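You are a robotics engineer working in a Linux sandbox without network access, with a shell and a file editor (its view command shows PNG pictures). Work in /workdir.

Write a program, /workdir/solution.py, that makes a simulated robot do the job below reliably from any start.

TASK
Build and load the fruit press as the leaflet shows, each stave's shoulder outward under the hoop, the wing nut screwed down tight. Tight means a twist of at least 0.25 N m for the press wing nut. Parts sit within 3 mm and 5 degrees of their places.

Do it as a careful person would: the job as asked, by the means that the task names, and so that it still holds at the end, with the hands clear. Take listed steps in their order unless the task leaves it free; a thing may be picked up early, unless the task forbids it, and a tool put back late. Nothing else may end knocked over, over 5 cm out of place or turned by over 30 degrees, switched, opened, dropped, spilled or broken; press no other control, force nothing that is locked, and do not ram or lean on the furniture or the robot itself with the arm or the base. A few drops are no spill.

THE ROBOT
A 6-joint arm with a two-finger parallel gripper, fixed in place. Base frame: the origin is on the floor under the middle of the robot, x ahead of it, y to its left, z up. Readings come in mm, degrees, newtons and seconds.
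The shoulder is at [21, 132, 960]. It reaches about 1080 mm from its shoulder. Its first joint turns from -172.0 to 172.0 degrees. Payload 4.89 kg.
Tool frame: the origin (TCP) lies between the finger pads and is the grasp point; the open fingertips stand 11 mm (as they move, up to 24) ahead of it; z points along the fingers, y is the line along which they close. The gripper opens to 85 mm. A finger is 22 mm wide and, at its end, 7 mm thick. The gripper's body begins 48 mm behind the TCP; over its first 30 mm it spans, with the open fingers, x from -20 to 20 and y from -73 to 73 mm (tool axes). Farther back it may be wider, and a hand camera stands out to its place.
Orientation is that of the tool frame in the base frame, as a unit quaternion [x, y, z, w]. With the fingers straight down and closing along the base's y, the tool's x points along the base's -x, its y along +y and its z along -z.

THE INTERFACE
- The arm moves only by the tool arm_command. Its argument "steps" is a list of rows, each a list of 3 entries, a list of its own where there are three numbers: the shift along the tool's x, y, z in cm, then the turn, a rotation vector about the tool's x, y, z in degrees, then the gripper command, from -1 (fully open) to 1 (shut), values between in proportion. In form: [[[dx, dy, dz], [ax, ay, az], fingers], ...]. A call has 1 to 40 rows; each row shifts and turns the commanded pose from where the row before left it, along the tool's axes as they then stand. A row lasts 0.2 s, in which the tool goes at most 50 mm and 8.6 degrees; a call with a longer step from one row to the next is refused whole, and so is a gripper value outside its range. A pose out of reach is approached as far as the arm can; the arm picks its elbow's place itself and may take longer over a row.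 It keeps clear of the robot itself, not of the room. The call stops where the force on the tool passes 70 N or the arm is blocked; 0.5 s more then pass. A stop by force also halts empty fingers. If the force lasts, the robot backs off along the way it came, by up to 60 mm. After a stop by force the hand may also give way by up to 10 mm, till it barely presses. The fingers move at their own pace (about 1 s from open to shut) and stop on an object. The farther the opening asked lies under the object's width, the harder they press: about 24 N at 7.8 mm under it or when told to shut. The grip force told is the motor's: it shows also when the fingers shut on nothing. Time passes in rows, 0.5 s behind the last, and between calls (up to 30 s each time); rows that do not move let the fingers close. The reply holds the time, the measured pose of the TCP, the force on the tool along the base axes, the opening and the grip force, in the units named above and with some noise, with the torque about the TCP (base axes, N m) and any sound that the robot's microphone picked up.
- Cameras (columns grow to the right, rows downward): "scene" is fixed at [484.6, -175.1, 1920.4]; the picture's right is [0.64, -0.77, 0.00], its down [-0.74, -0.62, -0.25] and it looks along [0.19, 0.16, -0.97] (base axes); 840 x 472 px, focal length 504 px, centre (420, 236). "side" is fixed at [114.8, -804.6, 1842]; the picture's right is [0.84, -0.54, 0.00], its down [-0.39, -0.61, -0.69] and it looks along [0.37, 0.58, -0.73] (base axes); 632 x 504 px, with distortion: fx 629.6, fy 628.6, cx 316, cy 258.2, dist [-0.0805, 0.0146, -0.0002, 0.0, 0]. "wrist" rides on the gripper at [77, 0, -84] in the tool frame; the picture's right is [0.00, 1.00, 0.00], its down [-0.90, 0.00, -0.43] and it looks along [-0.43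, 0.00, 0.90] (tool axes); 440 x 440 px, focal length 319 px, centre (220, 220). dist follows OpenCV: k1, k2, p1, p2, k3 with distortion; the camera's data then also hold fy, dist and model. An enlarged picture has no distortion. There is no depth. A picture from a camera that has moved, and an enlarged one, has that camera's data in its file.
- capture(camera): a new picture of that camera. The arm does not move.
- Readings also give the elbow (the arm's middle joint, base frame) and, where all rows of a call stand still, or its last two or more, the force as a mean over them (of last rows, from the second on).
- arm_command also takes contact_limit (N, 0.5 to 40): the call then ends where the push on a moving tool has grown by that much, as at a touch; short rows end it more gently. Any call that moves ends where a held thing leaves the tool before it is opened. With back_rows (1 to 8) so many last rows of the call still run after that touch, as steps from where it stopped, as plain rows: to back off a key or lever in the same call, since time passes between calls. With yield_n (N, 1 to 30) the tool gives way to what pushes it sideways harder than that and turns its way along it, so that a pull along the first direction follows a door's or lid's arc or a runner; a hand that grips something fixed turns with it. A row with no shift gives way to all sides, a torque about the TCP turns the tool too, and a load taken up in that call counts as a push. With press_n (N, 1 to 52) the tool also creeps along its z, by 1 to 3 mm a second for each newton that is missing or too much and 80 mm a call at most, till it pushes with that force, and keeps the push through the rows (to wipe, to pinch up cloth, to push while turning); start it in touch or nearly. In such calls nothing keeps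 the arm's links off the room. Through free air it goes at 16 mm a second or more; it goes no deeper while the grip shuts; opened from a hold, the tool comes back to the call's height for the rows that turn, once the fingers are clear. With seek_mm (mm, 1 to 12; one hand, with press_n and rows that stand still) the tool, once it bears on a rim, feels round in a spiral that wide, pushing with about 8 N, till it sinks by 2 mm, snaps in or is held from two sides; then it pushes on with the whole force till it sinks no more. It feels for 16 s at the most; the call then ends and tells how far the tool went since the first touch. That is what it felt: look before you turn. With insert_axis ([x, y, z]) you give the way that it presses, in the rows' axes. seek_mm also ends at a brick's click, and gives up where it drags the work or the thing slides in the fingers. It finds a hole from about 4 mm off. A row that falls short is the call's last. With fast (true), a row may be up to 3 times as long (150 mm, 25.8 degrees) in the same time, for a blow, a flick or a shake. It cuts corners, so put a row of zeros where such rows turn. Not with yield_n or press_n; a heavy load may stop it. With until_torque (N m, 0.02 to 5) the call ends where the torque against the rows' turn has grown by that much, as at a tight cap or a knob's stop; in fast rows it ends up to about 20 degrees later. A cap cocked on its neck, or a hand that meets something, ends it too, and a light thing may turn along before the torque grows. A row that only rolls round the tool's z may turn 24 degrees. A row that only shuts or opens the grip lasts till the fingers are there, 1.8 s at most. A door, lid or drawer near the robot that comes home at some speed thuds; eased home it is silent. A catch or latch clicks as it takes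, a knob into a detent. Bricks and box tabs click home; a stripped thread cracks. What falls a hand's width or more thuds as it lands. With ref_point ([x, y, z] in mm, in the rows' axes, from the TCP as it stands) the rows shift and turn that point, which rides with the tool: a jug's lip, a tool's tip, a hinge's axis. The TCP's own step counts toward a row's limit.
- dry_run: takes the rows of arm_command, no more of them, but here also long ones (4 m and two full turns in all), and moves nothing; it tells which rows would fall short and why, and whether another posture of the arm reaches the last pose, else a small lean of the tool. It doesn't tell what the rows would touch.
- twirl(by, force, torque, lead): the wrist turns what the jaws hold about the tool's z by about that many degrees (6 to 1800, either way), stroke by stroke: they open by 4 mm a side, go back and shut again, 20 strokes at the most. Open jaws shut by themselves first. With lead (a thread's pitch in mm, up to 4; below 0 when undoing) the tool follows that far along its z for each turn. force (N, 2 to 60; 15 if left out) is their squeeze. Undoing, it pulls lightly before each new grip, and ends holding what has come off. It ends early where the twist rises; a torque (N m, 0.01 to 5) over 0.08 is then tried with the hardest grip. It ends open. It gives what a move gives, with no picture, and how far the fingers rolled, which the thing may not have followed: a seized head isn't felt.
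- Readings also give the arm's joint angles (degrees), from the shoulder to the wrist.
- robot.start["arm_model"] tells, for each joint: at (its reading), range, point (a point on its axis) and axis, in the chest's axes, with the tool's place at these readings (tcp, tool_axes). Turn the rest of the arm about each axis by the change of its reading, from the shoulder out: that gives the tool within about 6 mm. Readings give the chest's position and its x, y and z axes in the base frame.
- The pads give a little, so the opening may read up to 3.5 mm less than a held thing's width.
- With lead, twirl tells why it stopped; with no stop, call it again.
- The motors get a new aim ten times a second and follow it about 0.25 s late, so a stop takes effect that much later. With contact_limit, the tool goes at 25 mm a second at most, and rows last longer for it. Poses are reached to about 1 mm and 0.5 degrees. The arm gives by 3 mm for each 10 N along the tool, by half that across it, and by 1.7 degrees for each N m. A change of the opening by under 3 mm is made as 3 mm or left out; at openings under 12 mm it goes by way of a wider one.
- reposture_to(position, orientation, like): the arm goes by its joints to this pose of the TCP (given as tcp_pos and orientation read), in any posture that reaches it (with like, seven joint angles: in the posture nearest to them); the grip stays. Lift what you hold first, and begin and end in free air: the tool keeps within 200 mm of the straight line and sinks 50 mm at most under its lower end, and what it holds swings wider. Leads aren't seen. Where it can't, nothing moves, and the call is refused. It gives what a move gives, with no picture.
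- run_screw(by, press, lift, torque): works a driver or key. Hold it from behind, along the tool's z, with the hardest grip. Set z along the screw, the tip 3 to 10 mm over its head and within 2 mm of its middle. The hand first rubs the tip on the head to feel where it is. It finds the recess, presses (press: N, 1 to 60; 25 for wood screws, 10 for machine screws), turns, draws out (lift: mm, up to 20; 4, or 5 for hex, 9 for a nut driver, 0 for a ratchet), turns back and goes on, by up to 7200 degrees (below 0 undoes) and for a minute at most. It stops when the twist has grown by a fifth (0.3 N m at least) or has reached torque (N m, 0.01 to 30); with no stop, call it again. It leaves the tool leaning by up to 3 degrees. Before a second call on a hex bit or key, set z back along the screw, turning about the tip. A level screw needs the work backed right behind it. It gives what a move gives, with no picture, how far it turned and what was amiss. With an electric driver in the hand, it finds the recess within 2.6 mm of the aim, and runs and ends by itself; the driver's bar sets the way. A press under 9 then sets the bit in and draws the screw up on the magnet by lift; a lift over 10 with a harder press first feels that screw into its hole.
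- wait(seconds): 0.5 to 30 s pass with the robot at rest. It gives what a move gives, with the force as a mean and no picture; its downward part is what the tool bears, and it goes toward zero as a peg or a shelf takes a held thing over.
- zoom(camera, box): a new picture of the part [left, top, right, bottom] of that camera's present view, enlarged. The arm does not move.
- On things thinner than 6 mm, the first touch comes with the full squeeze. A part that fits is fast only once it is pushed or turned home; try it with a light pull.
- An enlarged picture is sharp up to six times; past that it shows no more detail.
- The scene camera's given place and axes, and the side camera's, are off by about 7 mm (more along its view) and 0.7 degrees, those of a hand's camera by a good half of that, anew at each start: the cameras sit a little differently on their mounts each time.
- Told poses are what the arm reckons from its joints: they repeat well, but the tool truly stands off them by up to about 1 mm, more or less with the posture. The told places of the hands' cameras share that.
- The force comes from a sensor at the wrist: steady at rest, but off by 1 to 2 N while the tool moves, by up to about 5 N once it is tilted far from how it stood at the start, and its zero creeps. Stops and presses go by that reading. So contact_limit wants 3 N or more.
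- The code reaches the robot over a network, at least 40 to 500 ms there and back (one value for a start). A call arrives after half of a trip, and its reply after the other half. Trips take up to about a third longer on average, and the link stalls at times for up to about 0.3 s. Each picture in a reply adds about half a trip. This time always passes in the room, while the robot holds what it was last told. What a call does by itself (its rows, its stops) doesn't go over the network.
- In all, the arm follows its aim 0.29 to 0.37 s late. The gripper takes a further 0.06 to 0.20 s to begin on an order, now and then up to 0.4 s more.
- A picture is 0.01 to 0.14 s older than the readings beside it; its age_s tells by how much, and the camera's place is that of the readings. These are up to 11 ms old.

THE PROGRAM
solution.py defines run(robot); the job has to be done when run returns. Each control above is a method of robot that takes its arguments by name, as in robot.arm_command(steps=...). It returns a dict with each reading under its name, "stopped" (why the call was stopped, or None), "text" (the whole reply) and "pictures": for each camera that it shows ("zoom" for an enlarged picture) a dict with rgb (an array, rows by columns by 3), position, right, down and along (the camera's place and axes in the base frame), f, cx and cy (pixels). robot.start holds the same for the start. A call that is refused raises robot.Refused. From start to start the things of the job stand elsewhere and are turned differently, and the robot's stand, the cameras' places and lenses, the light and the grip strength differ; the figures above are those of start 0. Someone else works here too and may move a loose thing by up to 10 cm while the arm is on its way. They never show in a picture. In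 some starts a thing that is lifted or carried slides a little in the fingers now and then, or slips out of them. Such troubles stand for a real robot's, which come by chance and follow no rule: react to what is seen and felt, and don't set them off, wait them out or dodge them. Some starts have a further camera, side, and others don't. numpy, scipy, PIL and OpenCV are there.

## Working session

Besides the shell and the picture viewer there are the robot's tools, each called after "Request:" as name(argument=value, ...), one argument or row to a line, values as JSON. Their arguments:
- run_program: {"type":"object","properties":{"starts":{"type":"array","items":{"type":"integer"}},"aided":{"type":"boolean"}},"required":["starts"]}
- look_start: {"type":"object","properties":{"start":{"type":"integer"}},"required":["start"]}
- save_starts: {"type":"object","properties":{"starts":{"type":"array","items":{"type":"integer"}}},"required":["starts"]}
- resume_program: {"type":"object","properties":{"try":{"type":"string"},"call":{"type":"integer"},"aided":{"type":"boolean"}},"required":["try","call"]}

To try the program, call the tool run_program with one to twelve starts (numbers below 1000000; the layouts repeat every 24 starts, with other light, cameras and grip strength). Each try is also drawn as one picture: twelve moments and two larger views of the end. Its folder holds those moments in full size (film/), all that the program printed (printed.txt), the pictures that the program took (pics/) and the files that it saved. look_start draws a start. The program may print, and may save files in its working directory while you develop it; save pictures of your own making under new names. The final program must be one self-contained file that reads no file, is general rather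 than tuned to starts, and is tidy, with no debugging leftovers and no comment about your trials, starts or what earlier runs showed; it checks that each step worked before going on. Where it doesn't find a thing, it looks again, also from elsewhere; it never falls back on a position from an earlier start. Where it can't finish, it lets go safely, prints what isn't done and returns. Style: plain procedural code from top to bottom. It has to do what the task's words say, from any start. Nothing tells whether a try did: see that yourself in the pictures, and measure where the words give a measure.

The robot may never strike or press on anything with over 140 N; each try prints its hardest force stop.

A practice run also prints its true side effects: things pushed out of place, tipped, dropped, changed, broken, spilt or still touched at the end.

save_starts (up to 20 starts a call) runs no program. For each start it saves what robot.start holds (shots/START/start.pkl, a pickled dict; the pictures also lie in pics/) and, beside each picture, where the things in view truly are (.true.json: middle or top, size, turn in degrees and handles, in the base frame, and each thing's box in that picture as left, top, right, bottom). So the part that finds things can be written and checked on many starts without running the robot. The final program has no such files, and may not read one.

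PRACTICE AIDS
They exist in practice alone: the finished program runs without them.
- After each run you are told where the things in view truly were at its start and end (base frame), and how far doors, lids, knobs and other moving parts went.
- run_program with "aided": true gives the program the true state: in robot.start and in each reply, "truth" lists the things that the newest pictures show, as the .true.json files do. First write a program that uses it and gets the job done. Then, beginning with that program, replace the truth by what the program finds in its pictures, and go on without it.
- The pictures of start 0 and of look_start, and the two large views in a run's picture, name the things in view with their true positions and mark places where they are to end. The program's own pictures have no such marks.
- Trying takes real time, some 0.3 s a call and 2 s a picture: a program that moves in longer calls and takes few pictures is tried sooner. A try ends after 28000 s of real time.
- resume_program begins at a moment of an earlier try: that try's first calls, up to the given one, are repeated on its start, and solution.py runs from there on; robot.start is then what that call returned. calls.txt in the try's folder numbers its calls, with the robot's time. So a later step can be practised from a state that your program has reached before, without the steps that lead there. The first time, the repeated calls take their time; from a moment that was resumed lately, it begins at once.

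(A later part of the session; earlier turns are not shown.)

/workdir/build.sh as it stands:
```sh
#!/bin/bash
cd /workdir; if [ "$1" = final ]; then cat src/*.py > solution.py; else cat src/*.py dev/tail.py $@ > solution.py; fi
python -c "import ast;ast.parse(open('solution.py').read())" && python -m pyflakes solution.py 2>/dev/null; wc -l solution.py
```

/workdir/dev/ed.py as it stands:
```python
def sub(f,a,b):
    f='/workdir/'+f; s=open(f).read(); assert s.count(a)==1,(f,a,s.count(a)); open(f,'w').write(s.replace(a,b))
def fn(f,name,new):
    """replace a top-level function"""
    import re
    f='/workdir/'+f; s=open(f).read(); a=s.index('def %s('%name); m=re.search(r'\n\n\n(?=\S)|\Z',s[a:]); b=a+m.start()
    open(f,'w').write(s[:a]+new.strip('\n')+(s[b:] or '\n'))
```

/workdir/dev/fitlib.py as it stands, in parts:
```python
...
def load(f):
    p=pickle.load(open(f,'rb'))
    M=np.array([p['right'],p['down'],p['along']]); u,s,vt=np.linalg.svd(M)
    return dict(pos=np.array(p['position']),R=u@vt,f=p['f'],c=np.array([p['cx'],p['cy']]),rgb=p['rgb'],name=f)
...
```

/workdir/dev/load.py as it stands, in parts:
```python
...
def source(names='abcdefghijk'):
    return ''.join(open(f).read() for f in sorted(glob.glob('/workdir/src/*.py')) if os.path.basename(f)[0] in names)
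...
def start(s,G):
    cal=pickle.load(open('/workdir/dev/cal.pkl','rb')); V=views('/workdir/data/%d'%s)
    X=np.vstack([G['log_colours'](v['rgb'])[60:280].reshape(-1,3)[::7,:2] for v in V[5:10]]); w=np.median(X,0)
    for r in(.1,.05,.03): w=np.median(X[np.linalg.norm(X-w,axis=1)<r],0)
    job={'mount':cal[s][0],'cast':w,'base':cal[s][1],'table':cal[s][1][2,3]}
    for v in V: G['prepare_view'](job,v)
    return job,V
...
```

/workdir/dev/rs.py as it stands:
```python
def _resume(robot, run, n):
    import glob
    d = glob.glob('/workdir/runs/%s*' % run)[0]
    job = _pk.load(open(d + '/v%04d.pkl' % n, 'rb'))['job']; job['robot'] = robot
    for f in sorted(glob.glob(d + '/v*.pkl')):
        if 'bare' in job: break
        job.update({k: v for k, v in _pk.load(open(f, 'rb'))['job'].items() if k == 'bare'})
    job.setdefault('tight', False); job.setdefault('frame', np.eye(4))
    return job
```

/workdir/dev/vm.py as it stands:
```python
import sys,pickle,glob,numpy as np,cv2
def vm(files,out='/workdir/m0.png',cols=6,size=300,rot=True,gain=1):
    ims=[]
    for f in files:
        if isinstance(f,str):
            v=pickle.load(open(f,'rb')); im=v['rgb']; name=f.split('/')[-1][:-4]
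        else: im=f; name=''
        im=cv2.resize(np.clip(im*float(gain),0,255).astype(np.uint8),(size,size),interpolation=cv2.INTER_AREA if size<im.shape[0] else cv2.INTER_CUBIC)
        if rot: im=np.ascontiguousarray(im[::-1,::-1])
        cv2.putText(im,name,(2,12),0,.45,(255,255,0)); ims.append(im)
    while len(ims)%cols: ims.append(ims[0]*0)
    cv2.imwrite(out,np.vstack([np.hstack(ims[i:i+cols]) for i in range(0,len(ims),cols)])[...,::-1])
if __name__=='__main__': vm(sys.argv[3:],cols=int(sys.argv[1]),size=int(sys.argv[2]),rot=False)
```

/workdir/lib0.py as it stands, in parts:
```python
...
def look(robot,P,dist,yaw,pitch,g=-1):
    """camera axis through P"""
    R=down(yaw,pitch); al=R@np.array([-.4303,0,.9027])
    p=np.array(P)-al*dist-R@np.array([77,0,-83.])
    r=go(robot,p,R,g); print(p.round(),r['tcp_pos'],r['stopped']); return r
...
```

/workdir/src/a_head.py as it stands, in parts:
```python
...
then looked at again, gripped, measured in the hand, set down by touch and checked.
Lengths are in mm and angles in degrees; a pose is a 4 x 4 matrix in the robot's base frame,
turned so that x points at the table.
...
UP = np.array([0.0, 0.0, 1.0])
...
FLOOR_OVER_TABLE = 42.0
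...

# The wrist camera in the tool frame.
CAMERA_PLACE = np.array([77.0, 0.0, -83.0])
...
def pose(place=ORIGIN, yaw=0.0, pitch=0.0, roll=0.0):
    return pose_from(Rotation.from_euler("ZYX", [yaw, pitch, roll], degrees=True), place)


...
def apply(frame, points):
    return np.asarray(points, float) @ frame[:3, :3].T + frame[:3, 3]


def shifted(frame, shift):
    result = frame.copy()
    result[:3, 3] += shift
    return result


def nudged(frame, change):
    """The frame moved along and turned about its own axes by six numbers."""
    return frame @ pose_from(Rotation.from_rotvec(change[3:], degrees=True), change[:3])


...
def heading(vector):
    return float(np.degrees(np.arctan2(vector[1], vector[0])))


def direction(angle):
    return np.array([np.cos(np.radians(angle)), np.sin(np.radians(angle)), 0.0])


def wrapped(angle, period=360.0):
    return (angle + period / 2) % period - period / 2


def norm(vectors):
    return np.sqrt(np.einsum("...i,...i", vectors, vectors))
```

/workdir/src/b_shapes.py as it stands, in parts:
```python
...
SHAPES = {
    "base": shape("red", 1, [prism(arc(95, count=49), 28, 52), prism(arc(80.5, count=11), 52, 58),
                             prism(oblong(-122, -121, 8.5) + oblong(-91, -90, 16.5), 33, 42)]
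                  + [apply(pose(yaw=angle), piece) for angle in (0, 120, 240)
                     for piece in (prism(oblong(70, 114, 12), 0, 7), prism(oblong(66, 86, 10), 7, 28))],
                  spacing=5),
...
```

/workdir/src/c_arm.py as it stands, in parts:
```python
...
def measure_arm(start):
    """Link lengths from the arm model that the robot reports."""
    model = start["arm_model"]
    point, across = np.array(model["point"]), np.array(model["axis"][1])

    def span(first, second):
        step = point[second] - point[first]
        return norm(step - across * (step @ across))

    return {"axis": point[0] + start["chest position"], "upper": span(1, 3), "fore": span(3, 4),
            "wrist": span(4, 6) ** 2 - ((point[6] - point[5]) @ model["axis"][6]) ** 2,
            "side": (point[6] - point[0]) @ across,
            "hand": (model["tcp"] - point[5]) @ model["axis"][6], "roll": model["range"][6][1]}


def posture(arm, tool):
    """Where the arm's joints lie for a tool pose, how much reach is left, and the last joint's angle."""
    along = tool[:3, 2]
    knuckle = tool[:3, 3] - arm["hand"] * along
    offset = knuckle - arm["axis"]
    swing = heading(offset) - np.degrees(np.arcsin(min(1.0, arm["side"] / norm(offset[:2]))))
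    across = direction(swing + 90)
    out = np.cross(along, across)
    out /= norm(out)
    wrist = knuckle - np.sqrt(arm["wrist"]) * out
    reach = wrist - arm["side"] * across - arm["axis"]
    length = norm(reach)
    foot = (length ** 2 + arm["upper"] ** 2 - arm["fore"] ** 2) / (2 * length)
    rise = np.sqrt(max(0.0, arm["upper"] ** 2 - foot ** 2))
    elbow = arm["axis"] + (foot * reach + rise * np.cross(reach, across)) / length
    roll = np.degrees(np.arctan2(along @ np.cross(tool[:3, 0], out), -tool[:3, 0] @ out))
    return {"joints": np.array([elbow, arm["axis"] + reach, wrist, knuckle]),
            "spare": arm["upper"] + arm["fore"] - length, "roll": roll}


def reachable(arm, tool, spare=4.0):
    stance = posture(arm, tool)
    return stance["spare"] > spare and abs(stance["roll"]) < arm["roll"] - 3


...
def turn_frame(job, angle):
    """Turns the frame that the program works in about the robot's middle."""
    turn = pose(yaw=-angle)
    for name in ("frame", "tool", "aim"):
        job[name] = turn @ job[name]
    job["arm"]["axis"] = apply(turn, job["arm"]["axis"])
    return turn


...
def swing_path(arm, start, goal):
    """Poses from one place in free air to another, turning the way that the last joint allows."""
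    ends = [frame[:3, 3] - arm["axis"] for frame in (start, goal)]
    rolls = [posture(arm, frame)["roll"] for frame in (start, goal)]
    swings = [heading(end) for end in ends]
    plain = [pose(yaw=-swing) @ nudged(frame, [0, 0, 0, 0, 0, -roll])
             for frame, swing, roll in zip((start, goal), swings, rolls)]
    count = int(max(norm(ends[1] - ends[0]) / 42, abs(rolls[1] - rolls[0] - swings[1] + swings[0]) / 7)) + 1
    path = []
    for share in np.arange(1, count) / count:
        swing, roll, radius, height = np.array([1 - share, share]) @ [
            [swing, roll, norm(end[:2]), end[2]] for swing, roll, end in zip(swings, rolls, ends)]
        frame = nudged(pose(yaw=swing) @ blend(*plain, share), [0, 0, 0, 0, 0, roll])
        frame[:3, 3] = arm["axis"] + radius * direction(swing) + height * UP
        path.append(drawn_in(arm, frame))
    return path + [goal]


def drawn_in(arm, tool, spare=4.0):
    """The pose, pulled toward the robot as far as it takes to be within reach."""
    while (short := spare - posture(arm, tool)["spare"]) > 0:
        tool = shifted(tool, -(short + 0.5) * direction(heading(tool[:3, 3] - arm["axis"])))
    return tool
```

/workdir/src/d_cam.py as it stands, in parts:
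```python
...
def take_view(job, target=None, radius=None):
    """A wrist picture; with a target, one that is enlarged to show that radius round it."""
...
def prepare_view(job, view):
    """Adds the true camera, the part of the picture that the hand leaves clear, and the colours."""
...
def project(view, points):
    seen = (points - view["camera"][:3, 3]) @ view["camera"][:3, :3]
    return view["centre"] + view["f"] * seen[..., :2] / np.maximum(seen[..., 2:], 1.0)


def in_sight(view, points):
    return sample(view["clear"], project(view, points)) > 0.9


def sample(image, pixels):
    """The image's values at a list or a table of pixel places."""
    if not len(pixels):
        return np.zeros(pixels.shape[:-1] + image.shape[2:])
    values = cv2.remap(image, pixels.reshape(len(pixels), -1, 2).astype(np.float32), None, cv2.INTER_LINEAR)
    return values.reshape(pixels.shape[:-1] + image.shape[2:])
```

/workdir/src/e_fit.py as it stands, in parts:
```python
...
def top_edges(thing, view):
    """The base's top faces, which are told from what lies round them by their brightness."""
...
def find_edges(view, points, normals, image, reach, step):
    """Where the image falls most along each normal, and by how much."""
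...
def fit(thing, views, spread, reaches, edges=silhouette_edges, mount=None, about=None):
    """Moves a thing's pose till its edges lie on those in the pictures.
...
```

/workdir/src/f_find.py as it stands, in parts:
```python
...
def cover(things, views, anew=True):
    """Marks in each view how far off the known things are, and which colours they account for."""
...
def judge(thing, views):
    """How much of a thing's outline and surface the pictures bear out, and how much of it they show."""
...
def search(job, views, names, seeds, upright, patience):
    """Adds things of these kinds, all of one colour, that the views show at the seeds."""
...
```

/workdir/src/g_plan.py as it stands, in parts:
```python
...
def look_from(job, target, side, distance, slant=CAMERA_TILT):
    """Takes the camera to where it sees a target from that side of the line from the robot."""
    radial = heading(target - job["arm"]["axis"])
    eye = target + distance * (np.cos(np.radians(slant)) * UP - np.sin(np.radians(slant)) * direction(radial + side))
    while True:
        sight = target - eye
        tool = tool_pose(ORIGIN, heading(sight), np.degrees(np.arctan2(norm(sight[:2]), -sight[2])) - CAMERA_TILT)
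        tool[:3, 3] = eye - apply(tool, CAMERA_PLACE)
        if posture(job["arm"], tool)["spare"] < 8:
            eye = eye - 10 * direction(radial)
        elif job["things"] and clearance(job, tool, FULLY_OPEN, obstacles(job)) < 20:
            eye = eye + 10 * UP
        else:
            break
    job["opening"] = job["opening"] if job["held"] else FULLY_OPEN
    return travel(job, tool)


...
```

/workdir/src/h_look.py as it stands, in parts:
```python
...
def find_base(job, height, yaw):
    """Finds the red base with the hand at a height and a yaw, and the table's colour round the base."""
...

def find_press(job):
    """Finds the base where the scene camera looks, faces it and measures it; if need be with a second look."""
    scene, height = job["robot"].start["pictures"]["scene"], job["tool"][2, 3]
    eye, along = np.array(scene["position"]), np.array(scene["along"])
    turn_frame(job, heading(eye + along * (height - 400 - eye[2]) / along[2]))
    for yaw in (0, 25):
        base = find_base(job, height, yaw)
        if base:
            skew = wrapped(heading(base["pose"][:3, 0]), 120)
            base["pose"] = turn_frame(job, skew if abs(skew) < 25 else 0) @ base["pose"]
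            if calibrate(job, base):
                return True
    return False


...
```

```bash
cd /workdir/dev && head -1 ../runs/035*/printed.txt && cat > t14.py <<'E'
from load import *
import re
exec(source())
arm,out=pickle.load(open(glob.glob('/workdir/runs/035*')[0]+'/mast.pkl','rb'))
for sign,r,z,stops,t in out:
    m=re.search(r'row (\d+): ([^;]*);',t['text'])
    if not m: print(sign,r,z,t['text'][:50]); continue
    k=int(m.group(1))-1
    T=stops[k]; P=posture(arm,T); kn=P['joints'][3]-arm['axis']
    sw=heading(kn)-np.degrees(np.arcsin(arm['side']/norm(kn[:2])))
    print(sign,r,z,k,m.group(2)[:30],'head %.0f swing %.1f'%(heading(T[:3,3]-arm['axis']),sw),'elbow',P['joints'][0].round(),'wr',P['joints'][1].round(),'spare %.0f'%P['spare'], t['text'][t['text'].find('degrees;')+8:][:60])
print(out[0][4])
E
python t14.py
```

```text
{'axis': array([ 59.9,   0. , 960.2]), 'upper': np.float64(425.047836379634), 'fore': np.float64(392.0076643548922), 'wrist': np.float64(10001.594197794708), 'side': np.float64(133.7646), 'hand': np.float64(242.02138), 'roll': 175.0}
-1 450 770 13 the arm would meet the robot's head -94 swing -111.3 elbow [   6. -137. 1359.] wr [ -60. -307. 1012.] spare 483  no clear posture reaches the last pose from here)
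-1 450 900 15 the arm would meet the robot's head -98 swing -115.3 elbow [  51.  -20. 1385.] wr [ -81. -298. 1142.] spare 441  another posture of the arm reaches the last pose)
-1 450 1060 14 the arm would meet the robot's head -96 swing -113.3 elbow [  81.   50. 1382.] wr [ -70. -303. 1302.] spare 342  another posture of the arm reaches the last pose)
-1 600 770 17 the arm would meet the robot's head -102 swing -114.9 elbow [ -39. -213. 1314.] wr [-144. -440. 1012.] spare 329  no clear posture reaches the last pose from here)
-1 600 900 14 the arm would meet the robot's head -96 swing -108.9 elbow [   9. -148. 1356.] wr [ -97. -459. 1142.] spare 299  no clear posture reaches the last pose from here)
-1 600 1060 16 the arm would meet the robot's head -100 swing -112.9 elbow [  21.  -92. 1373.] wr [-129. -447. 1302.] spare 224  another posture of the arm reaches the last pose)
-1 750 770 25 the arm would meet the robot's head -118 swing -128.3 elbow [-138. -251. 1241.] wr [-335. -501. 1012.] spare 177  no clear posture reaches the last pose from here; it does w
-1 750 900 19 the arm would meet the robot's head -106 swing -116.3 elbow [ -61. -245. 1286.] wr [-223. -572. 1142.] spare 154  no clear posture reaches the last pose from here; it does w
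-1 750 1060 18 the arm would meet the robot's head -104 swing -114.3 elbow [ -41. -224. 1307.] wr [-202. -582. 1302.] spare 93  no clear posture reaches the last pose from here)
-1 900 770 37 the arm would meet the robot's head -142 swing -150.5 elbow [-293. -199. 1088.] wr [-628. -388. 1012.] spare 25  no clear posture reaches the last pose from here; it does w
-1 900 900 37 the arm would meet the robot's head -142 swing -150.5 elbow [-288. -197. 1105.] wr [-628. -388. 1142.] spare 6  no clear posture reaches the last pose from here; it does w
-1 900 1060 0 joint 3 at its end (1 is at th head -10 swing -18.5 elbow [ 448. -130. 1137.] wr [ 809. -251. 1302.] spare -44  no clear posture reaches the last pose from here)
-1 1000 770 0 joint 3 at its end (1 is at th head -10 swing -17.7 elbow [ 499. -140.  987.] wr [ 909. -271. 1012.] spare -75  no clear posture reaches the last pose from here)
-1 1000 900 0 joint 3 at its end (1 is at th head -10 swing -17.7 elbow [ 498. -140. 1054.] wr [ 909. -271. 1142.] spare -92  no clear posture reaches the last pose from here)
-1 1000 1060 0 joint 3 at its end (1 is at th head -10 swing -17.7 elbow [ 497. -139. 1136.] wr [ 909. -271. 1302.] spare -137  no clear posture reaches the last pose from here)
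1 450 770 38 the arm would meet the robot's head 144 swing 126.7 elbow [ -28.  118. 1359.] wr [-137.  264. 1012.] spare 483  no clear posture reaches the last pose from here; it does w
1 450 900 36 the arm would meet the robot's head 140 swing 122.7 elbow [  48.   18. 1385.] wr [-118.  277. 1142.] spare 441  no clear posture reaches the last pose from here; it does w
1 450 1060 24 the arm would meet the robot's head 116 swing 98.7 elbow [  68.  -54. 1382.] wr [  10.  326. 1302.] spare 342  another posture of the arm reaches the last pose)
1 600 770 36 the arm would meet the robot's head 140 swing 127.1 elbow [ -82.  188. 1314.] wr [-233.  387. 1012.] spare 329  no clear posture reaches the last pose from here; it does w
1 600 900 36 the arm would meet the robot's head 140 swing 127.1 elbow [ -34.  124. 1356.] wr [-233.  387. 1142.] spare 299  no clear posture reaches the last pose from here; it does w
1 600 1060 36 the arm would meet the robot's head 140 swing 127.1 elbow [  -0.   79. 1373.] wr [-233.  387. 1302.] spare 224  another posture of the arm reaches the last pose)
1 750 770 34 the arm would meet the robot's head 136 swing 125.7 elbow [-127.  259. 1241.] wr [-313.  518. 1012.] spare 177  no clear posture reaches the last pose from here)
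1 750 900 34 the arm would meet the robot's head 136 swing 125.7 elbow [-100.  222. 1286.] wr [-313.  518. 1142.] spare 154  no clear posture reaches the last pose from here)
1 750 1060 34 the arm would meet the robot's head 136 swing 125.7 elbow [ -84.  200. 1307.] wr [-313.  518. 1302.] spare 93  no clear posture reaches the last pose from here; it does w
1 900 770 32 the arm would meet the robot's head 132 swing 123.5 elbow [-164.  338. 1088.] wr [-376.  659. 1012.] spare 25  no clear posture reaches the last pose from here)
1 900 900 32 the arm would meet the robot's head 132 swing 123.5 elbow [-160.  334. 1105.] wr [-376.  659. 1142.] spare 6  no clear posture reaches the last pose from here)
1 900 1060 0 joint 3 at its end (1 is at th head 10 swing 1.5 elbow [ 469.   10. 1137.] wr [ 850.   20. 1302.] spare -44  no clear posture reaches the last pose from here)
1 1000 770 0 joint 3 at its end (1 is at th head 10 swing 2.3 elbow [520.  19. 987.] wr [ 950.   36. 1012.] spare -75  no clear posture reaches the last pose from here)
1 1000 900 0 joint 3 at its end (1 is at th head 10 swing 2.3 elbow [ 520.   19. 1054.] wr [ 950.   36. 1142.] spare -92  no clear posture reaches the last pose from here)
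1 1000 1060 0 joint 3 at its end (1 is at th head 10 swing 2.3 elbow [ 518.   19. 1136.] wr [ 950.   36. 1302.] spare -137  no clear posture reaches the last pose from here)
{'stopped': None, 'text': "would fall short: row 14, 15, 16, 17, 18, 19, 20, 21, 22, 23, 24, 25, 26, 27, 28, 29, 30, 31, 32, 33, 34, 35, 36, 37, 38, 39 (row 14: the arm would meet the robot's body; short by 13.0 mm and 2.0 degrees; no clear posture reaches the last pose from here)", 'would fall short': "row 14, 15, 16, 17, 18, 19, 20, 21, 22, 23, 24, 25, 26, 27, 28, 29, 30, 31, 32, 33, 34, 35, 36, 37, 38, 39 (row 14: the arm would meet the robot's body; short by 13.0 mm and 2.0 degrees; no clear posture reaches the last pose from here)", 'pictures': {}}
```

```bash
cd /workdir/dev && cat t13.py | head -40; for d in ../runs/0{08,10,15,17,18,23,31,34}*; do echo $d $(ls $d | grep -c '^v0') $(grep -m1 calib $d/log.txt | cut -c1-150); done; cat ed.py
```

```text
# replay the first survey of a run
from load import *
exec(source()); G=globals(); exec(open('rs.py').read()); import pickle as _pk
def survey_views(run,first=25,last=47):
    d=glob.glob('/workdir/runs/%s*'%run)[0]
    ns=[n for n in range(first,last+1) if os.path.exists(d+'/v%04d.pkl'%n)]
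    job=pickle.load(open(d+'/v%04d.pkl'%ns[-1],'rb'))['job']
    return job,[prepare_view(job,pickle.load(open(d+'/v%04d.pkl'%n,'rb'))) for n in ns]
if __name__=='__main__':
    job,V=survey_views(sys.argv[1]); middle=np.r_[job['press'][:2,3],job['table']]
    low,high=middle+(-330,-750,0),middle+(460,800,190)
    _s=settle
    def settle(job,name,guess,views,r):
        t=_s(job,name,guess,views,r)
        if name in sys.argv[2:]: print(name,r,[v['n'] for v in views],guess[:3,3],round(heading(guess[:3,0])),'->',t['pose'][:3,3],round(heading(t['pose'][:3,0])),'s%.2f f%.2f'%(t['score'],t['fill']))
        return t
    map_table(job,V,low,high); look_again(job,V,low+2*UP,high,8)
    print(short_of(job,SHAPES),' '.join('%s%d'%(t['kind'][:2],100*t.get('score',0)) for t in job['things']))
    show([overlay(v,job['things'][2:],G,1) for v in V],4)
../runs/008_start25 0
../runs/008_start26 0
../runs/008_start27 0
../runs/008_start28 0
../runs/008_start29 0
../runs/008_start30 0
../runs/010_start24 17
../runs/010_start26 17
../runs/010_start27 17
../runs/010_start28 17
../runs/010_start29 17
../runs/010_start30 17
../runs/010_start31 17
../runs/010_start32 17
../runs/010_start33 17
../runs/010_start34 17
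../runs/010_start35 17
../runs/015_start24 99 #18 t31 calibrate True base [759.3 -49.6 739.8][0.1 0. 0. ] s0.48 f0.89 v5.3 [-0.8 -5.5 4.3 -0.2 0.1 -0.6]
../runs/015_start26 266 #18 t36 calibrate True base [760.2 0.7 740.2][-0.1 -0. 0. ] s0.47 f0.87 v5.3 [-1.2 -2. -7.4 0.3 -0.1 0.2]
../runs/015_start27 154 #18 t33 calibrate True base [660.1 0.1 739.9][-0.1 -0. -0. ] s0.47 f0.89 v5.1 [ 2. 1.6 7.6 -0.3 0.2 0.2]
../runs/017_start26 84 #18 t36 calibrate True base [760.2 0.6 740.2][-0. -0. 0.] s0.47 f0.87 v5.3 [-1.5 -2.1 -7.4 0.3 -0. 0.1]
../runs/017_start29 94 #18 t37 calibrate True base [ 659.8 -101. 740.3][-0.3 -0. -0. ] s0.46 f0.91 v5.2 [ 0.3 0.8 3. -0.1 -0.1 -0.1]
../runs/018_start26 231 #18 t37 calibrate True base [760.2 0.7 740.2][-0. -0. 0.] s0.47 f0.88 v5.3 [-1.5 -2. -7.5 0.3 0. 0.1]
../runs/018_start28 192 #18 t38 calibrate True base [ 810.3 -100.8 740.8][ 0.2 -0. -0. ] s0.49 f0.91 v5.2 [-0.7 -1.4 4. -0.3 -0. -0.3]
../runs/018_start29 159 #18 t38 calibrate True base [ 659.9 -101. 740.2][-0.3 -0. -0. ] s0.46 f0.91 v5.3 [ 0.2 0.7 3.1 -0.1 -0.1 -0.1]
../runs/023_start32 191 #23 t38 calibrate True base [760.4 -99.1 741.4][-0.1 -0. 0. ] s0.67 f0.95 v3.0 [ 1.9 0.3 -2.1 -0.4 0.3 0.2]
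../runs/023_start33 207 #23 t47 calibrate True base [759.8 -49.9 739.5][-0. -0. 0.] s0.60 f0.95 v2.7 [-0.3 0.4 -0.8 -0.2 -0.3 0. ]
../runs/023_start34 278 #23 t38 calibrate True base [810.1 -0.4 739.9][ 0. -0. -0.] s0.68 f0.94 v2.8 [-2.6 2.9 -8.8 -0. 0.3 -0.4]
../runs/031_start12 127 #23 t42 calibrate True base [ 709.8 -150. 740.6][-0.1 -0. 0. ] s0.69 f0.96 v2.5 [-0.5 -0.3 2. -0. -0.4 -0.1]
../runs/031_start13 131 #23 t44 calibrate True base [ 660.5 -100.4 740.7][-0. -0. 0.] s0.64 f0.94 v2.3 [ 1.8 2.8 11.5 -0.3 -0.3 0.1]
../runs/031_start14 12
../runs/031_start15 137 #23 t46 calibrate True base [809.9 -50.3 739.8][-0.1 -0. -0. ] s0.62 f0.98 v2.6 [-3. -0.8 5.5 -0. -0. -0. ]
../runs/034_start38 250 #23 t40 calibrate True base [705.7 -4.9 740.5][-87.5 -0. 0. ] s0.50 f0.93 v2.9 [ 1.9 -6. -4.5 -0.3 0. -0.1] frame 65.4
def sub(f,a,b):
    f='/workdir/'+f; s=open(f).read(); assert s.count(a)==1,(f,a,s.count(a)); open(f,'w').write(s.replace(a,b))
def fn(f,name,new):
    """replace a top-level function"""
    import re
    f='/workdir/'+f; s=open(f).read(); a=s.index('def %s('%name); m=re.search(r'\n\n\n(?=\S)|\Z',s[a:]); b=a+m.start()
    open(f,'w').write(s[:a]+new.strip('\n')+(s[b:] or '\n'))
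```

```bash
cd /workdir/dev && cat > t15.py <<'E'
# replay calibration
from load import *
exec(source()); G=globals()
for run in sys.argv[1:]:
    d=glob.glob('/workdir/runs/%s*'%run)[0]
    fs=sorted(glob.glob(d+'/v00*.pkl')); V=[pickle.load(open(f,'rb')) for f in fs[:11]]
    V=[v for v in V if v['f']>330]; job=V[-1]['job']; job['mount']=np.zeros(6)
    views=[prepare_view(job,v) for v in V]; base=job['things'][0]; print(run,len(views),base['pose'][:3,3],heading(base['pose'][:3,0]))
    spread=(20,20,20,.01,.01,5)
    rough=fit(base,views,spread,(12,8,6,4,3),mount=job['mount']); print(' rough',base['pose'][:3,3],heading(base['pose'][:3,0]),rough)
    t0=time.time(); o=[]
    for yaw in range(0,180,9):
        turned=dict(base,pose=base['pose']@pose(yaw=yaw+4))
        for view in views: view['camera']=nudged(view['told'],rough)
        mount=fit(turned,views,spread,(3,2,2,1.5,1,1,.7,.7),top_edges,rough)
        m=np.mean([find_edges(view,*top_edges(turned,view),2,2)[1]>.15 for view in views])
        o.append('%.0f:%.2f'%(heading(turned['pose'][:3,0]),m))
    print(' '.join(o),time.time()-t0)
E
python t15.py 034 031_start12 031_start13 023_start33
```

```text
034 8 [715.63  -6.43 729.23] 151.40222950409816
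 rough [710.82  -3.39 746.73] 152.15307548133785 [  0.62  -1.38 -15.02  -0.69  -0.02  -0.04]
164:0.87 164:0.87 165:0.87 -176:0.40 -160:0.94 -160:0.94 -160:0.94 -140:0.41 -124:0.87 -124:0.87 -123:0.87 -104:0.42 -88:0.87 -88:0.87 -87:0.87 -68:0.43 -52:0.87 -52:0.87 -51:0.87 -32:0.42 1.8331012725830078
031_start12 8 [ 710.25 -145.85  741.91] 0.18532859351834402
 rough [ 709.72 -149.82  739.98] -0.6212385976584545 [-1.14 -0.96  2.83 -0.08 -0.3  -0.11]
-0:0.92 0:0.92 24:0.50 36:0.85 36:0.85 36:0.85 61:0.51 72:0.85 72:0.85 72:0.85 96:0.50 108:0.85 108:0.85 108:0.85 133:0.51 144:0.85 144:0.85 144:0.85 168:0.50 180:0.92 1.89833402633667
031_start13 8 [650.98 -99.58 749.78] 0.8399769712707258
 rough [ 660.59 -100.26  740.03] 0.45297745034279635 [ 1.7   2.17 11.98 -0.39 -0.34  0.11]
-0:0.92 2:0.77 29:0.59 36:0.86 36:0.86 38:0.72 69:0.70 72:0.85 72:0.85 74:0.72 105:0.70 108:0.85 108:0.85 110:0.72 141:0.69 144:0.86 144:0.86 149:0.63 175:0.64 180:0.92 1.8965539932250977
023_start33 8 [760.64 -47.18 737.39] 0.17356239222634265
 rough [761.4  -48.64 743.17] 0.5242765159877788 [ 3.52 -2.3  -8.7  -0.89 -0.94  0.08]
-0:0.94 10:0.52 35:0.86 36:0.87 36:0.87 46:0.53 71:0.87 72:0.87 72:0.87 82:0.52 108:0.87 108:0.87 108:0.87 118:0.52 144:0.87 144:0.87 144:0.87 155:0.51 180:0.94 180:0.94 1.9016306400299072
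```

```bash
cd /workdir && python - <<'E'
import sys; sys.path.insert(0,'dev')
from ed import *
fn('src/h_look.py','calibrate','''
def fit_base(job, base, views):
    """Fits the base's pose and the error of the camera's mount. Gives the share of its edges that fit."""
    spread, fits = (20, 20, 20, 0.01, 0.01, 5), []
    rough = fit(base, views, spread, (12, 8, 6, 4, 3), mount=job["mount"])
    for yaw in range(0, 180, 6):
        turned = dict(base, pose=base["pose"] @ pose(yaw=yaw))
        for view in views:
            view["camera"] = nudged(view["told"], rough)
        mount = fit(turned, views, spread, (3, 2, 2, 1.5, 1, 1, 0.7, 0.7), top_edges, rough)
        match = np.mean([find_edges(view, *top_edges(turned, view), 2, 2)[1] > 0.15 for view in views])
        fits.append((match, turned["pose"], mount))
    match, frame, job["mount"] = max(fits, key=lambda one: one[0])
    cover([], [prepare_view(job, view) for view in views])
    base["pose"] = max(frame, frame @ pose(yaw=180), key=lambda one: judge(dict(base, pose=one), views))
    return match


def note_press(job, base):
    job["table"], job["press"] = base["pose"][2, 3], base["pose"] @ pose(FLOOR_OVER_TABLE * UP)
    job["things"] = [base, {"kind": "spindle", "pose": job["press"]}]


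def calibrate(job, base):
    """Measures the base from all sides and squares the working frame with it. False where its edges don't fit."""
    note_press(job, base)
    top, views = apply(base["pose"], 55 * UP), []
    for side, distance, slant, aside in ((100, 300, 25, 0), (0, 360, 25, 120), (0, 380, 6, 0), (0, 290, 25, 0),
                                         (0, 310, 48, 0), (0, 360, 25, -120), (-80, 300, 25, 0), (-155, 300, 25, 0)):
        look_from(job, top + (0, aside, 0), side, distance, slant)
        views.append(take_view(job, top, 115))
    match = fit_base(job, base, views)
    skew = wrapped(heading(base["pose"][:3, 0]), 90)
    base["pose"] = turn_frame(job, skew if match > 0.7 and abs(skew) < 35 else 0) @ base["pose"]
    note_press(job, base)
    return match > 0.7
''')
fn('src/h_look.py','find_press','''
def find_press(job):
    """Finds the base where the scene camera looks and measures it; if need be with a second look."""
    scene, height = job["robot"].start["pictures"]["scene"], job["tool"][2, 3]
    eye, along = np.array(scene["position"]), np.array(scene["along"])
    turn_frame(job, heading(eye + along * (height - 400 - eye[2]) / along[2]))
    for yaw in (0, 25):
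        base = find_base(job, height, yaw)
        if base and calibrate(job, base):
            return True
    return False
''')
sub('src/c_arm.py','''"roll": model["range"][6][1]}''','''"roll": model["range"][6][1], "front": 0.0}''')
sub('src/c_arm.py','''    """Where the arm's joints lie for a tool pose, how much reach is left, and the last joint's angle."""''',
'''    """Where the arm's joints lie for a tool pose, the reach and the swing that are left, and the last joint's angle."""''')
sub('src/c_arm.py','''    return {"joints": np.array([elbow, arm["axis"] + reach, wrist, knuckle]),
            "spare": arm["upper"] + arm["fore"] - length, "roll": roll}''','''    limit = MAST_SWING + MAST_SLOPE * max(0.0, MAST_HEAD - elbow[2])
    return {"joints": np.array([elbow, arm["axis"] + reach, wrist, knuckle]), "roll": roll,
            "spare": arm["upper"] + arm["fore"] - length, "swing": wrapped(swing - arm["front"]) + limit}''')
sub('src/c_arm.py','''stance["spare"] > spare and abs(''','''stance["spare"] > spare and stance["swing"] > 0 and abs(''')
sub('src/c_arm.py','''    job["arm"]["axis"] = apply(turn, job["arm"]["axis"])
''','''    job["arm"].update(axis=apply(turn, job["arm"]["axis"]), front=job["arm"]["front"] - angle)
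''')
fn('src/c_arm.py','drawn_in','''
def drawn_in(arm, tool, spare=4.0):
    """The pose, pulled toward the robot and away from its mast as far as it takes to be within reach."""
    while True:
        stance, outward = posture(arm, tool), heading(tool[:3, 3] - arm["axis"])
        if stance["spare"] < spare:
            tool = shifted(tool, (stance["spare"] - spare - 0.5) * direction(outward))
        elif stance["swing"] < 0:
            tool = shifted(tool, 4 * direction(outward + 90))
        else:
            return tool
''')
sub('src/g_plan.py','''        if posture(job["arm"], tool)["spare"] < 8:
            eye = eye - 10 * direction(radial)
''','''        pull = drawn_in(job["arm"], tool, 8)[:3, 3] - tool[:3, 3]
        if norm(pull):
            eye = eye + 10 * pull / norm(pull)
''')
sub('src/a_head.py','''# The wrist camera in the tool frame.''','''# The arm swings to its right as far as the robot's mast, and farther for each mm that its elbow is under the mast's head.
MAST_SWING, MAST_SLOPE, MAST_HEAD = 107.0, 0.14, 1330.0

# The wrist camera in the tool frame.''')
E
cd dev; cat > t15.py <<'E'
# replay calibration
from load import *
exec(source()); G=globals()
for run in sys.argv[1:]:
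    d=glob.glob('/workdir/runs/%s*'%run)[0]
    fs=sorted(glob.glob(d+'/v00*.pkl')); V=[pickle.load(open(f,'rb')) for f in fs[:11]]
    V=[v for v in V if v['f']>330]; job=V[-1]['job']; job['mount']=np.zeros(6)
    views=[prepare_view(job,v) for v in V]; base=job['things'][0]; base['pose']=base['pose']@pose(yaw=np.random.uniform(0,360))
    t0=time.time(); m=fit_base(job,base,views)
    print(run,len(views),'%.2f'%m,base['pose'][:3,3],'%.1f'%heading(base['pose'][:3,0]),job['mount'],'%.2f %.2f'%(judge(base,views),judge(dict(base,pose=base['pose']@pose(yaw=180)),views)),'%.1fs'%(time.time()-t0))
E
python t15.py 034 034 031_start12 031_start13 031_start13 031_start15 023_start33 023_start32 023_start34 018_start26 018_start28 018_start29 015_start24 015_start27; awk 'length>120{print FILENAME": "FNR}' ../src/*.py
```

```text
034 8 0.94 [705.73  -4.86 740.51] 20.5 [ 1.87 -5.98 -4.49 -0.34  0.03 -0.12] 0.47 0.42 3.3s
034 8 0.94 [705.73  -4.86 740.51] 20.5 [ 1.87 -5.98 -4.49 -0.34  0.04 -0.13] 0.47 0.42 3.1s
031_start12 8 0.92 [ 709.84 -149.99  740.62] -0.1 [-0.49 -0.24  1.97 -0.04 -0.4  -0.06] 0.46 0.42 3.1s
031_start13 8 0.92 [ 660.46 -100.37  740.65] -0.0 [ 1.82  2.84 11.53 -0.33 -0.35  0.12] 0.50 0.50 3.0s
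031_start13 8 0.92 [ 660.34 -100.34  740.57] -0.0 [ 1.87  2.67 11.57 -0.34 -0.35  0.12] 0.50 0.49 2.8s
031_start15 8 0.94 [809.87 -50.35 739.81] -0.1 [-2.96 -0.77  5.46 -0.04 -0.01 -0.02] 0.48 0.47 3.1s
023_start33 8 0.94 [759.76 -49.85 739.51] -0.0 [-0.25  0.4  -0.79 -0.16 -0.27  0.  ] 0.46 0.45 3.1s
023_start32 8 0.93 [760.43 -99.12 741.35] -0.1 [ 1.86  0.25 -2.11 -0.4   0.29  0.24] 0.48 0.45 3.1s
023_start34 8 0.94 [810.07  -0.37 739.86] 0.0 [-2.59  2.93 -8.8  -0.04  0.32 -0.39] 0.48 0.47 2.9s
018_start26 6 0.93 [760.18   0.66 740.19] -0.1 [-1.54 -2.01 -7.45  0.31  0.    0.1 ] 0.47 0.46 2.1s
018_start28 6 0.92 [ 810.32 -100.81  740.79] 0.2 [-0.68 -1.37  3.96 -0.33 -0.04 -0.26] 0.49 0.46 2.0s
018_start29 6 0.94 [ 659.85 -101.    740.24] -0.3 [ 0.21  0.71  3.13 -0.09 -0.11 -0.12] 0.46 0.46 2.4s
015_start24 6 0.94 [759.25 -49.64 739.85] 0.1 [-0.76 -5.54  4.27 -0.23  0.13 -0.6 ] 0.48 0.45 2.5s
015_start27 6 0.92 [660.05   0.08 739.93] -180.0 [ 1.92  1.61  7.65 -0.25  0.22  0.24] 0.50 0.47 2.4s
../src/a_head.py: 49
```

```bash
cd /workdir && python - <<'E'
import sys; sys.path.insert(0,'dev')
from ed import *
sub('src/h_look.py','''    cover([], [prepare_view(job, view) for view in views])
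    base["pose"] = max(frame, frame @ pose(yaw=180), key=lambda one: judge(dict(base, pose=one), views))
    return match
''','''    base["pose"] = max(frame, frame @ pose(yaw=180), key=lambda one: red_limbs(one, views))
    return match
''')
sub('src/h_look.py','''def fit_base(job''','''def red_limbs(frame, views):
    """How red the views are where the base would have its feet and its spout in a pose."""
    points = SHAPES["base"]["surface"]
    points = apply(frame, points[norm(points[:, :2]) > 100])
    return np.mean(np.concatenate([sample(view["colours"]["red"], project(view, points))[in_sight(view, points)]
                                   for view in views]))


def fit_base(job''')
sub('src/a_head.py','''# The arm swings to its right as far as the robot's mast, and farther for each mm that its elbow is under the mast's head.''','''# The arm swings to its right as far as the robot's mast, and farther with its elbow under the mast's head.''')
sub('dev/t15.py',"judge(base,views),judge(dict(base,pose=base['pose']@pose(yaw=180)),views)","red_limbs(base['pose'],views),red_limbs(base['pose']@pose(yaw=180),views)")
E
cd dev; python t15.py 034 031_start12 031_start13 031_start15 023_start33 023_start32 023_start34 018_start26 015_start27; cd ..; ./build.sh; cd dev; python mock.py 30 | tail -5
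```

```text
034 8 0.94 [705.73  -4.86 740.51] 20.5 [ 1.87 -5.98 -4.5  -0.34  0.04 -0.13] 0.67 0.46 2.8s
031_start12 8 0.92 [ 709.85 -149.99  740.61] -0.1 [-0.5  -0.26  1.98 -0.05 -0.4  -0.06] 0.67 0.53 3.1s
031_start13 8 0.92 [ 660.45 -100.37  740.66] -0.0 [ 1.82  2.87 11.52 -0.33 -0.35  0.12] 0.71 0.56 3.0s
031_start15 8 0.94 [809.87 -50.35 739.79] -0.1 [-2.95 -0.82  5.49 -0.05 -0.01 -0.02] 0.66 0.51 3.0s
023_start33 8 0.94 [759.76 -49.85 739.51] -0.0 [-0.25  0.39 -0.79 -0.16 -0.27  0.  ] 0.65 0.52 3.0s
023_start32 8 0.93 [760.42 -99.12 741.36] -0.1 [ 1.86  0.27 -2.12 -0.4   0.29  0.24] 0.72 0.51 3.1s
023_start34 8 0.94 [810.07  -0.37 739.85] 0.0 [-2.59  2.92 -8.79 -0.04  0.32 -0.39] 0.65 0.48 3.2s
018_start26 6 0.93 [760.18   0.66 740.19] -0.1 [-1.54 -2.02 -7.45  0.31  0.    0.11] 0.60 0.48 2.4s
015_start27 6 0.92 [660.06   0.07 739.94] -0.1 [ 1.96  1.6   7.63 -0.26  0.21  0.25] 0.62 0.56 2.3s
1902 solution.pyTraceback (most recent call last):
  File "/workdir/dev/mock.py", line 61, in <module>
    build(job); res=steps_to_do(job)
    ~~~~~^^^^^
  File "<string>", line 1806, in build
  File "/workdir/dev/mock.py", line 24, in study
    for side in (-50,50): look_from(job,middle_of(t),side,280)
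                          ~~~~~~~~~^^^^^^^^^^^^^^^^^^^^^^^^^^^
  File "<string>", line 1147, in look_from
  File "<string>", line 389, in drawn_in
  File "<string>", line 303, in posture
KeyError: 'front'
```

```bash
cd /workdir/dev && sed -n 1,22p mock.py | cut -c1-220; cat rs.py
```

```text
# planning-only dry test on saved layouts
from load import *
exec(source()); G=globals()
S={}
def move(job,path,step=45.0,turn=8.0,**o):
    stops=[job['aim']]
    for g in path:
        a=stops[-1]; n=int(np.ceil(max(norm(g[:3,3]-a[:3,3])/step,norm(turn_between(a,g))/turn,1)))
        stops+=[blend(a,g,(k+1)/n) for k in range(n)]
    S['rows']+=len(stops)
    pts=obstacles(job,*S.get('ign',[])); w=job['width'] if job['held'] else job['opening']
    for a,b in zip(stops,stops[1:]):
        if not reachable(job['arm'],b,0): S['warn'].append('unreach %s %s'%(S['ph'],b[:3,3].round()))
        if abs(posture(job['arm'],a)['roll']-posture(job['arm'],b)['roll'])>60: S['warn'].append('rolljump %s'%S['ph'])
        for f in (blend(a,b,.5),b):
            c=clearance(job,f,w,around(pts,f[:3,3],450),job['held']); S['gap'][S['ph']]=min(S['gap'].get(S['ph'],99),c)
            if c<0.3 and S['ph']=='carry': S['warn'].append((job['held']['kind'],round(c,1),len(stops),[i for i,x in enumerate(stops) if x is b][0],(a[:3,3]-job['press'][:3,3]).round(),(b[:3,3]-job['press'][:3,3]).round(
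            if job['held'] and S['ph']=='carry':
                S['hs'].append(apply(f@inverse(job['held']['grip']),SHAPES[job['held']['kind']]['corners'])[:,2].min()-job['table'])
    job['aim']=job['tool']=stops[-1]; return True
def set_grip(job,o): job['opening']=o; job['width']=o or S['w']
def study(job,t):
def _resume(robot, run, n):
    import glob
    d = glob.glob('/workdir/runs/%s*' % run)[0]
    job = _pk.load(open(d + '/v%04d.pkl' % n, 'rb'))['job']; job['robot'] = robot
    for f in sorted(glob.glob(d + '/v*.pkl')):
        if 'bare' in job: break
        job.update({k: v for k, v in _pk.load(open(f, 'rb'))['job'].items() if k == 'bare'})
    job.setdefault('tight', False); job.setdefault('frame', np.eye(4))
    return job
```

Request:
run_program(
  starts=[38],
)

```text
start 38: the program ran to its end; ended at 1492 s after 573 calls; force stops 0; side effects: none; picture: runs/036_start38/film.png
truly, at the start (base frame, mm): oak stave middle [655.0, -631.0, 792.0], turned 122.0 degrees; oak stave middle [326.0, -340.0, 792.0], turned 164.0 degrees; oak stave middle [329.0, -477.0, 792.0], turned 167.0 degrees; oak stave middle [148.0, -593.0, 792.0], turned 74.0 degrees; oak stave middle [509.0, -323.0, 792.0], turned -109.0 degrees; oak stave middle [593.0, -567.0, 792.0], turned -48.0 degrees; oak stave middle [514.0, -716.0, 792.0], turned -79.0 degrees; oak stave middle [413.0, -705.0, 792.0], turned 23.0 degrees; oak stave middle [677.0, -485.0, 792.0], turned -15.0 degrees; oak stave middle [374.0, -520.0, 792.0], turned -25.0 degrees; pulp bundle middle [453.0, -658.0, 771.0], turned -139.0 degrees; half-moon board middle [453.0, -355.0, 747.0], turned -126.0 degrees; pulp bundle middle [398.0, -408.0, 771.0], turned 51.0 degrees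; half-moon board middle [496.0, -219.0, 747.0], turned -57.0 degrees; press block middle [-83.0, -797.0, 751.0], turned -58.0 degrees; press block middle [-165.0, -920.0, 751.0], turned 48.0 degrees
truly, at the end (base frame, mm): oak stave middle [261.0, -586.0, 835.0], turned 117.0 degrees; oak stave middle [300.0, -580.0, 834.0], turned 81.0 degrees; oak stave middle [336.0, -598.0, 834.0], turned 45.0 degrees; oak stave middle [227.0, -654.0, 834.0], turned -171.0 degrees; oak stave middle [233.0, -615.0, 834.0], turned 153.0 degrees; oak stave middle [280.0, -707.0, 834.0], turned -99.0 degrees; oak stave middle [319.0, -700.0, 835.0], turned -63.0 degrees; oak stave middle [354.0, -633.0, 834.0], turned 9.0 degrees; oak stave middle [244.0, -689.0, 834.0], turned -135.0 degrees; oak stave middle [348.0, -672.0, 834.0], turned -27.0 degrees; pulp bundle middle [268.0, -665.0, 813.0], turned -135.0 degrees; half-moon board middle [311.0, -622.0, 851.0], turned 46.0 degrees; pulp bundle middle [311.0, -623.0, 813.0], turned 45.0 degrees; half-moon board middle [267.0, -664.0, 851.0], turned -136.0 degrees; press block middle [305.0, -659.0, 869.0], turned 45.0 degrees; press block middle [305.0, -629.0, 891.0], turned 135.0 degrees
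solution.py:1872: UserWarning: Gimbal lock detected. Setting third angle to zero since it is not possible to uniquely determine all angles.
  _wrap('take', lambda job, r, b, t, p: _log('TAKE', r, _t(t), _plan(p), 'w', job['width']))
The press is built and loaded, and its nut is tight.
```

```bash
cd /workdir; ./lf 036; ./lg 036 'calib|CHECK' 120 | head -30
```

```text
== 036
#47 survey 11s  le58 ra83 bo96 bo96 pu92 pu90 st91 st93 st88 st91 st86 st86 st97 st86 st90 st96 bl89 bl92 bl90 bl91 wi91 ho65
#128 CHECK False board [0.5 -1.8 -1.2][-1.1 0.6 -0.3] s0.87
#174 !! stopped in row 16: the held thing left the tool [280.6, -518.6, 919.1] w 0.0
#175 carry False 0.9s [565. -169. 919.]
#190 look_for_fallen None
#318 make_way 4s stave [567.5 -146.2 749.1][-69.3 83.2 -83.9] s0.81 True
#339 make_way 0s stave [628.6 266.3 745.5][101.2 89.5 -92.] s0.94 True
#347 held st [-1.2 -0. -4.6][0. 0.8 -0.] w 29.9 err SLID
#493 held wi [-0. -0. -5.6][-0. 0. 0.] w 36.0 err SLID
#570 tighten True 941.0 0.44
#23 calibrate True base [659.5 -251.2 740.2][0. -0. -0.] s0.58 [1.9 -6.2 -4.2 -0.4 0. -0.1] frame 44.9
#67 CHECK True pulp bundle [1.1 -0.5 0.3][0.3 0.2 -0.] s0.87
#87 CHECK True pulp bundle [0.3 -0.7 -0.1][-0.1 0.2 -0.] s0.85
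#107 CHECK True board [-0.5 0.4 -0.8][0.6 -0. 0.2] s0.82
#128 CHECK False board [0.5 -1.8 -1.2][-1.1 0.6 -0.3] s0.87
#184 CHECK True stave [0.8 0.5 1.][0.6 -0.3 0.3] s0.80
#184 CHECK True stave [-0.2 0.2 0.7][0.7 0.3 -0.] s0.77
#376 CHECK True stave [0.2 0.8 1.][-1. 0.1 0.5] s0.78
#376 CHECK True stave [-1.1 0.7 0.8][-0.3 0.7 0.3] s0.83
#376 CHECK True stave [-1.1 -0.3 0.6][1.3 0.8 0.1] s0.86
#376 CHECK True stave [-0.5 0.5 1.2][-0.1 -0.1 0.3] s0.78
#376 CHECK True stave [-1. 0.6 0.6][-1.7 0.7 -0.] s0.85
#376 CHECK True stave [-1.4 -0.5 1.][-1.2 1.1 -0.1] s0.77
#376 CHECK True stave [0.4 0.6 1.][-0. 0. 0.2] s0.78
#376 CHECK True stave [-0.6 -0.4 0.6][-0.2 0.6 -0.5] s0.77
#376 CHECK True stave [-0.5 -1. 1.][1.5 0.6 -0.3] s0.83
#376 CHECK True stave [-0.3 1.6 1.2][-0.7 0.2 0.8] s0.85
#396 CHECK True hoop [0.6 0.4 0.2][0.3 -0.9 1.8] s0.46
#420 CHECK True block [-0.7 -0.8 -1.1][-0.2 -0.1 0.1] s0.81
#440 CHECK True block [-0.4 -0. -1.4][-0. 0.2 0.9] s0.75
#460 CHECK True block [0.7 1.7 -1.6][-0. 0.4 1.4] s0.85
#481 CHECK True block [0. -0.6 -1.6][-0. -0.2 -0.4] s0.84
```

View /workdir/runs/036_start38/film.png

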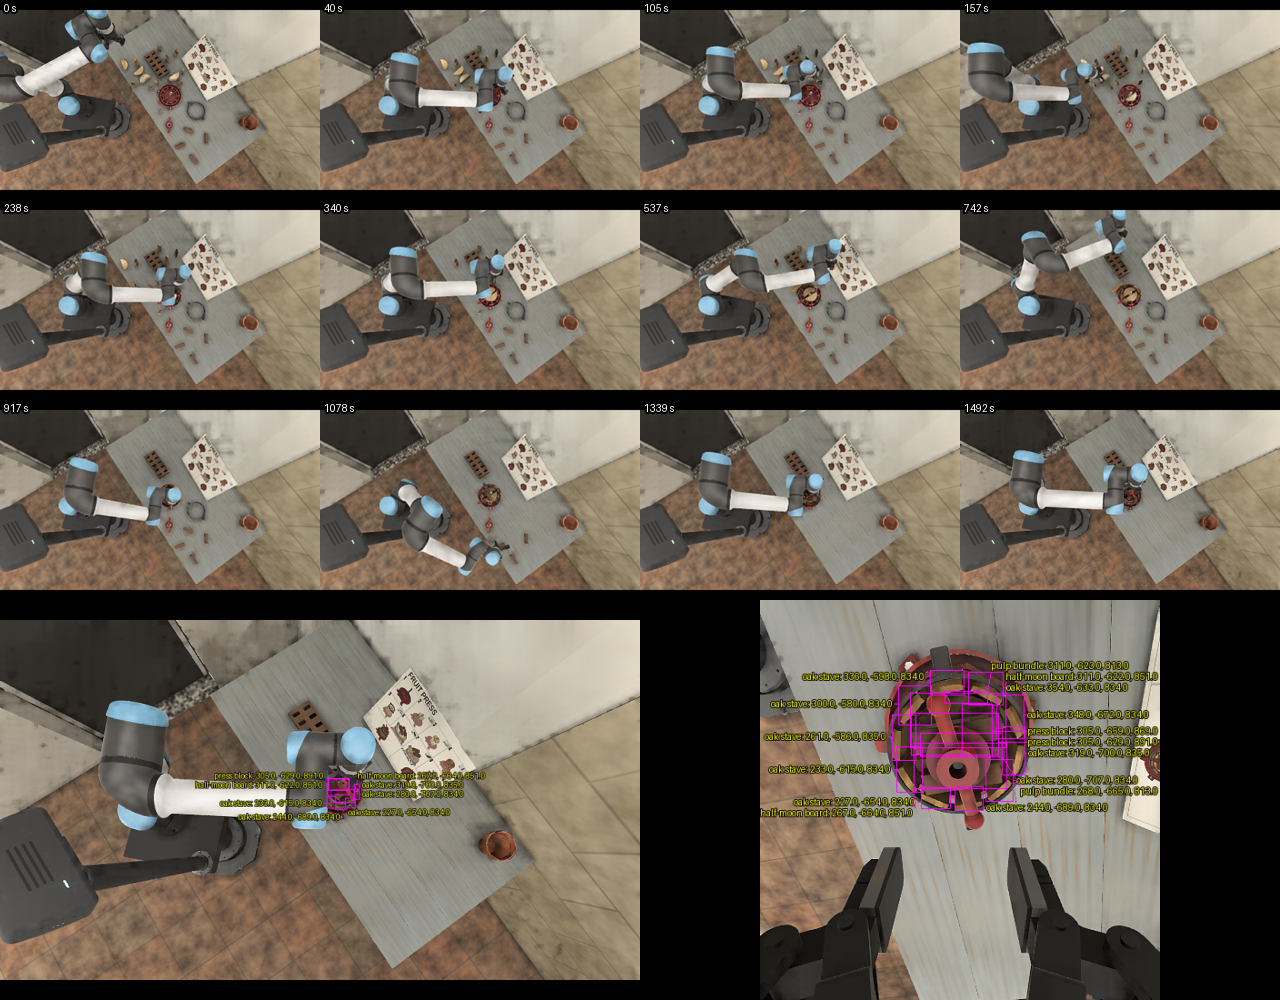

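```bash
cd /workdir && sed -i "s/job.setdefault('tight', False);/job.setdefault('tight', False); job['arm'].setdefault('front', -heading(job.get('frame', np.eye(4))[0, :3]));/" dev/rs.py && python - <<'E'
import cv2,numpy as np
ims=[cv2.resize(cv2.imread('shots/%d/pics/000_scene.png'%s)[:,120:800],None,fx=.7,fy=.7,interpolation=cv2.INTER_AREA) for s in range(16)]
cv2.imwrite('m0.png',np.vstack([np.hstack(ims[i:i+4]) for i in range(0,16,4)]))
E
grep -n "front\|'arm'" dev/mock.py | cut -c1-200
```

```text
13:        if not reachable(job['arm'],b,0): S['warn'].append('unreach %s %s'%(S['ph'],b[:3,3].round()))
14:        if abs(posture(job['arm'],a)['roll']-posture(job['arm'],b)['roll'])>60: S['warn'].append('rolljump %s'%S['ph'])
59:    job.update(arm=st['arm'],held=None,opening=85,width=85,press=job['base']@pose(42*UP)); job['aim']=job['tool']=tool_pose((600,0,1200))
```

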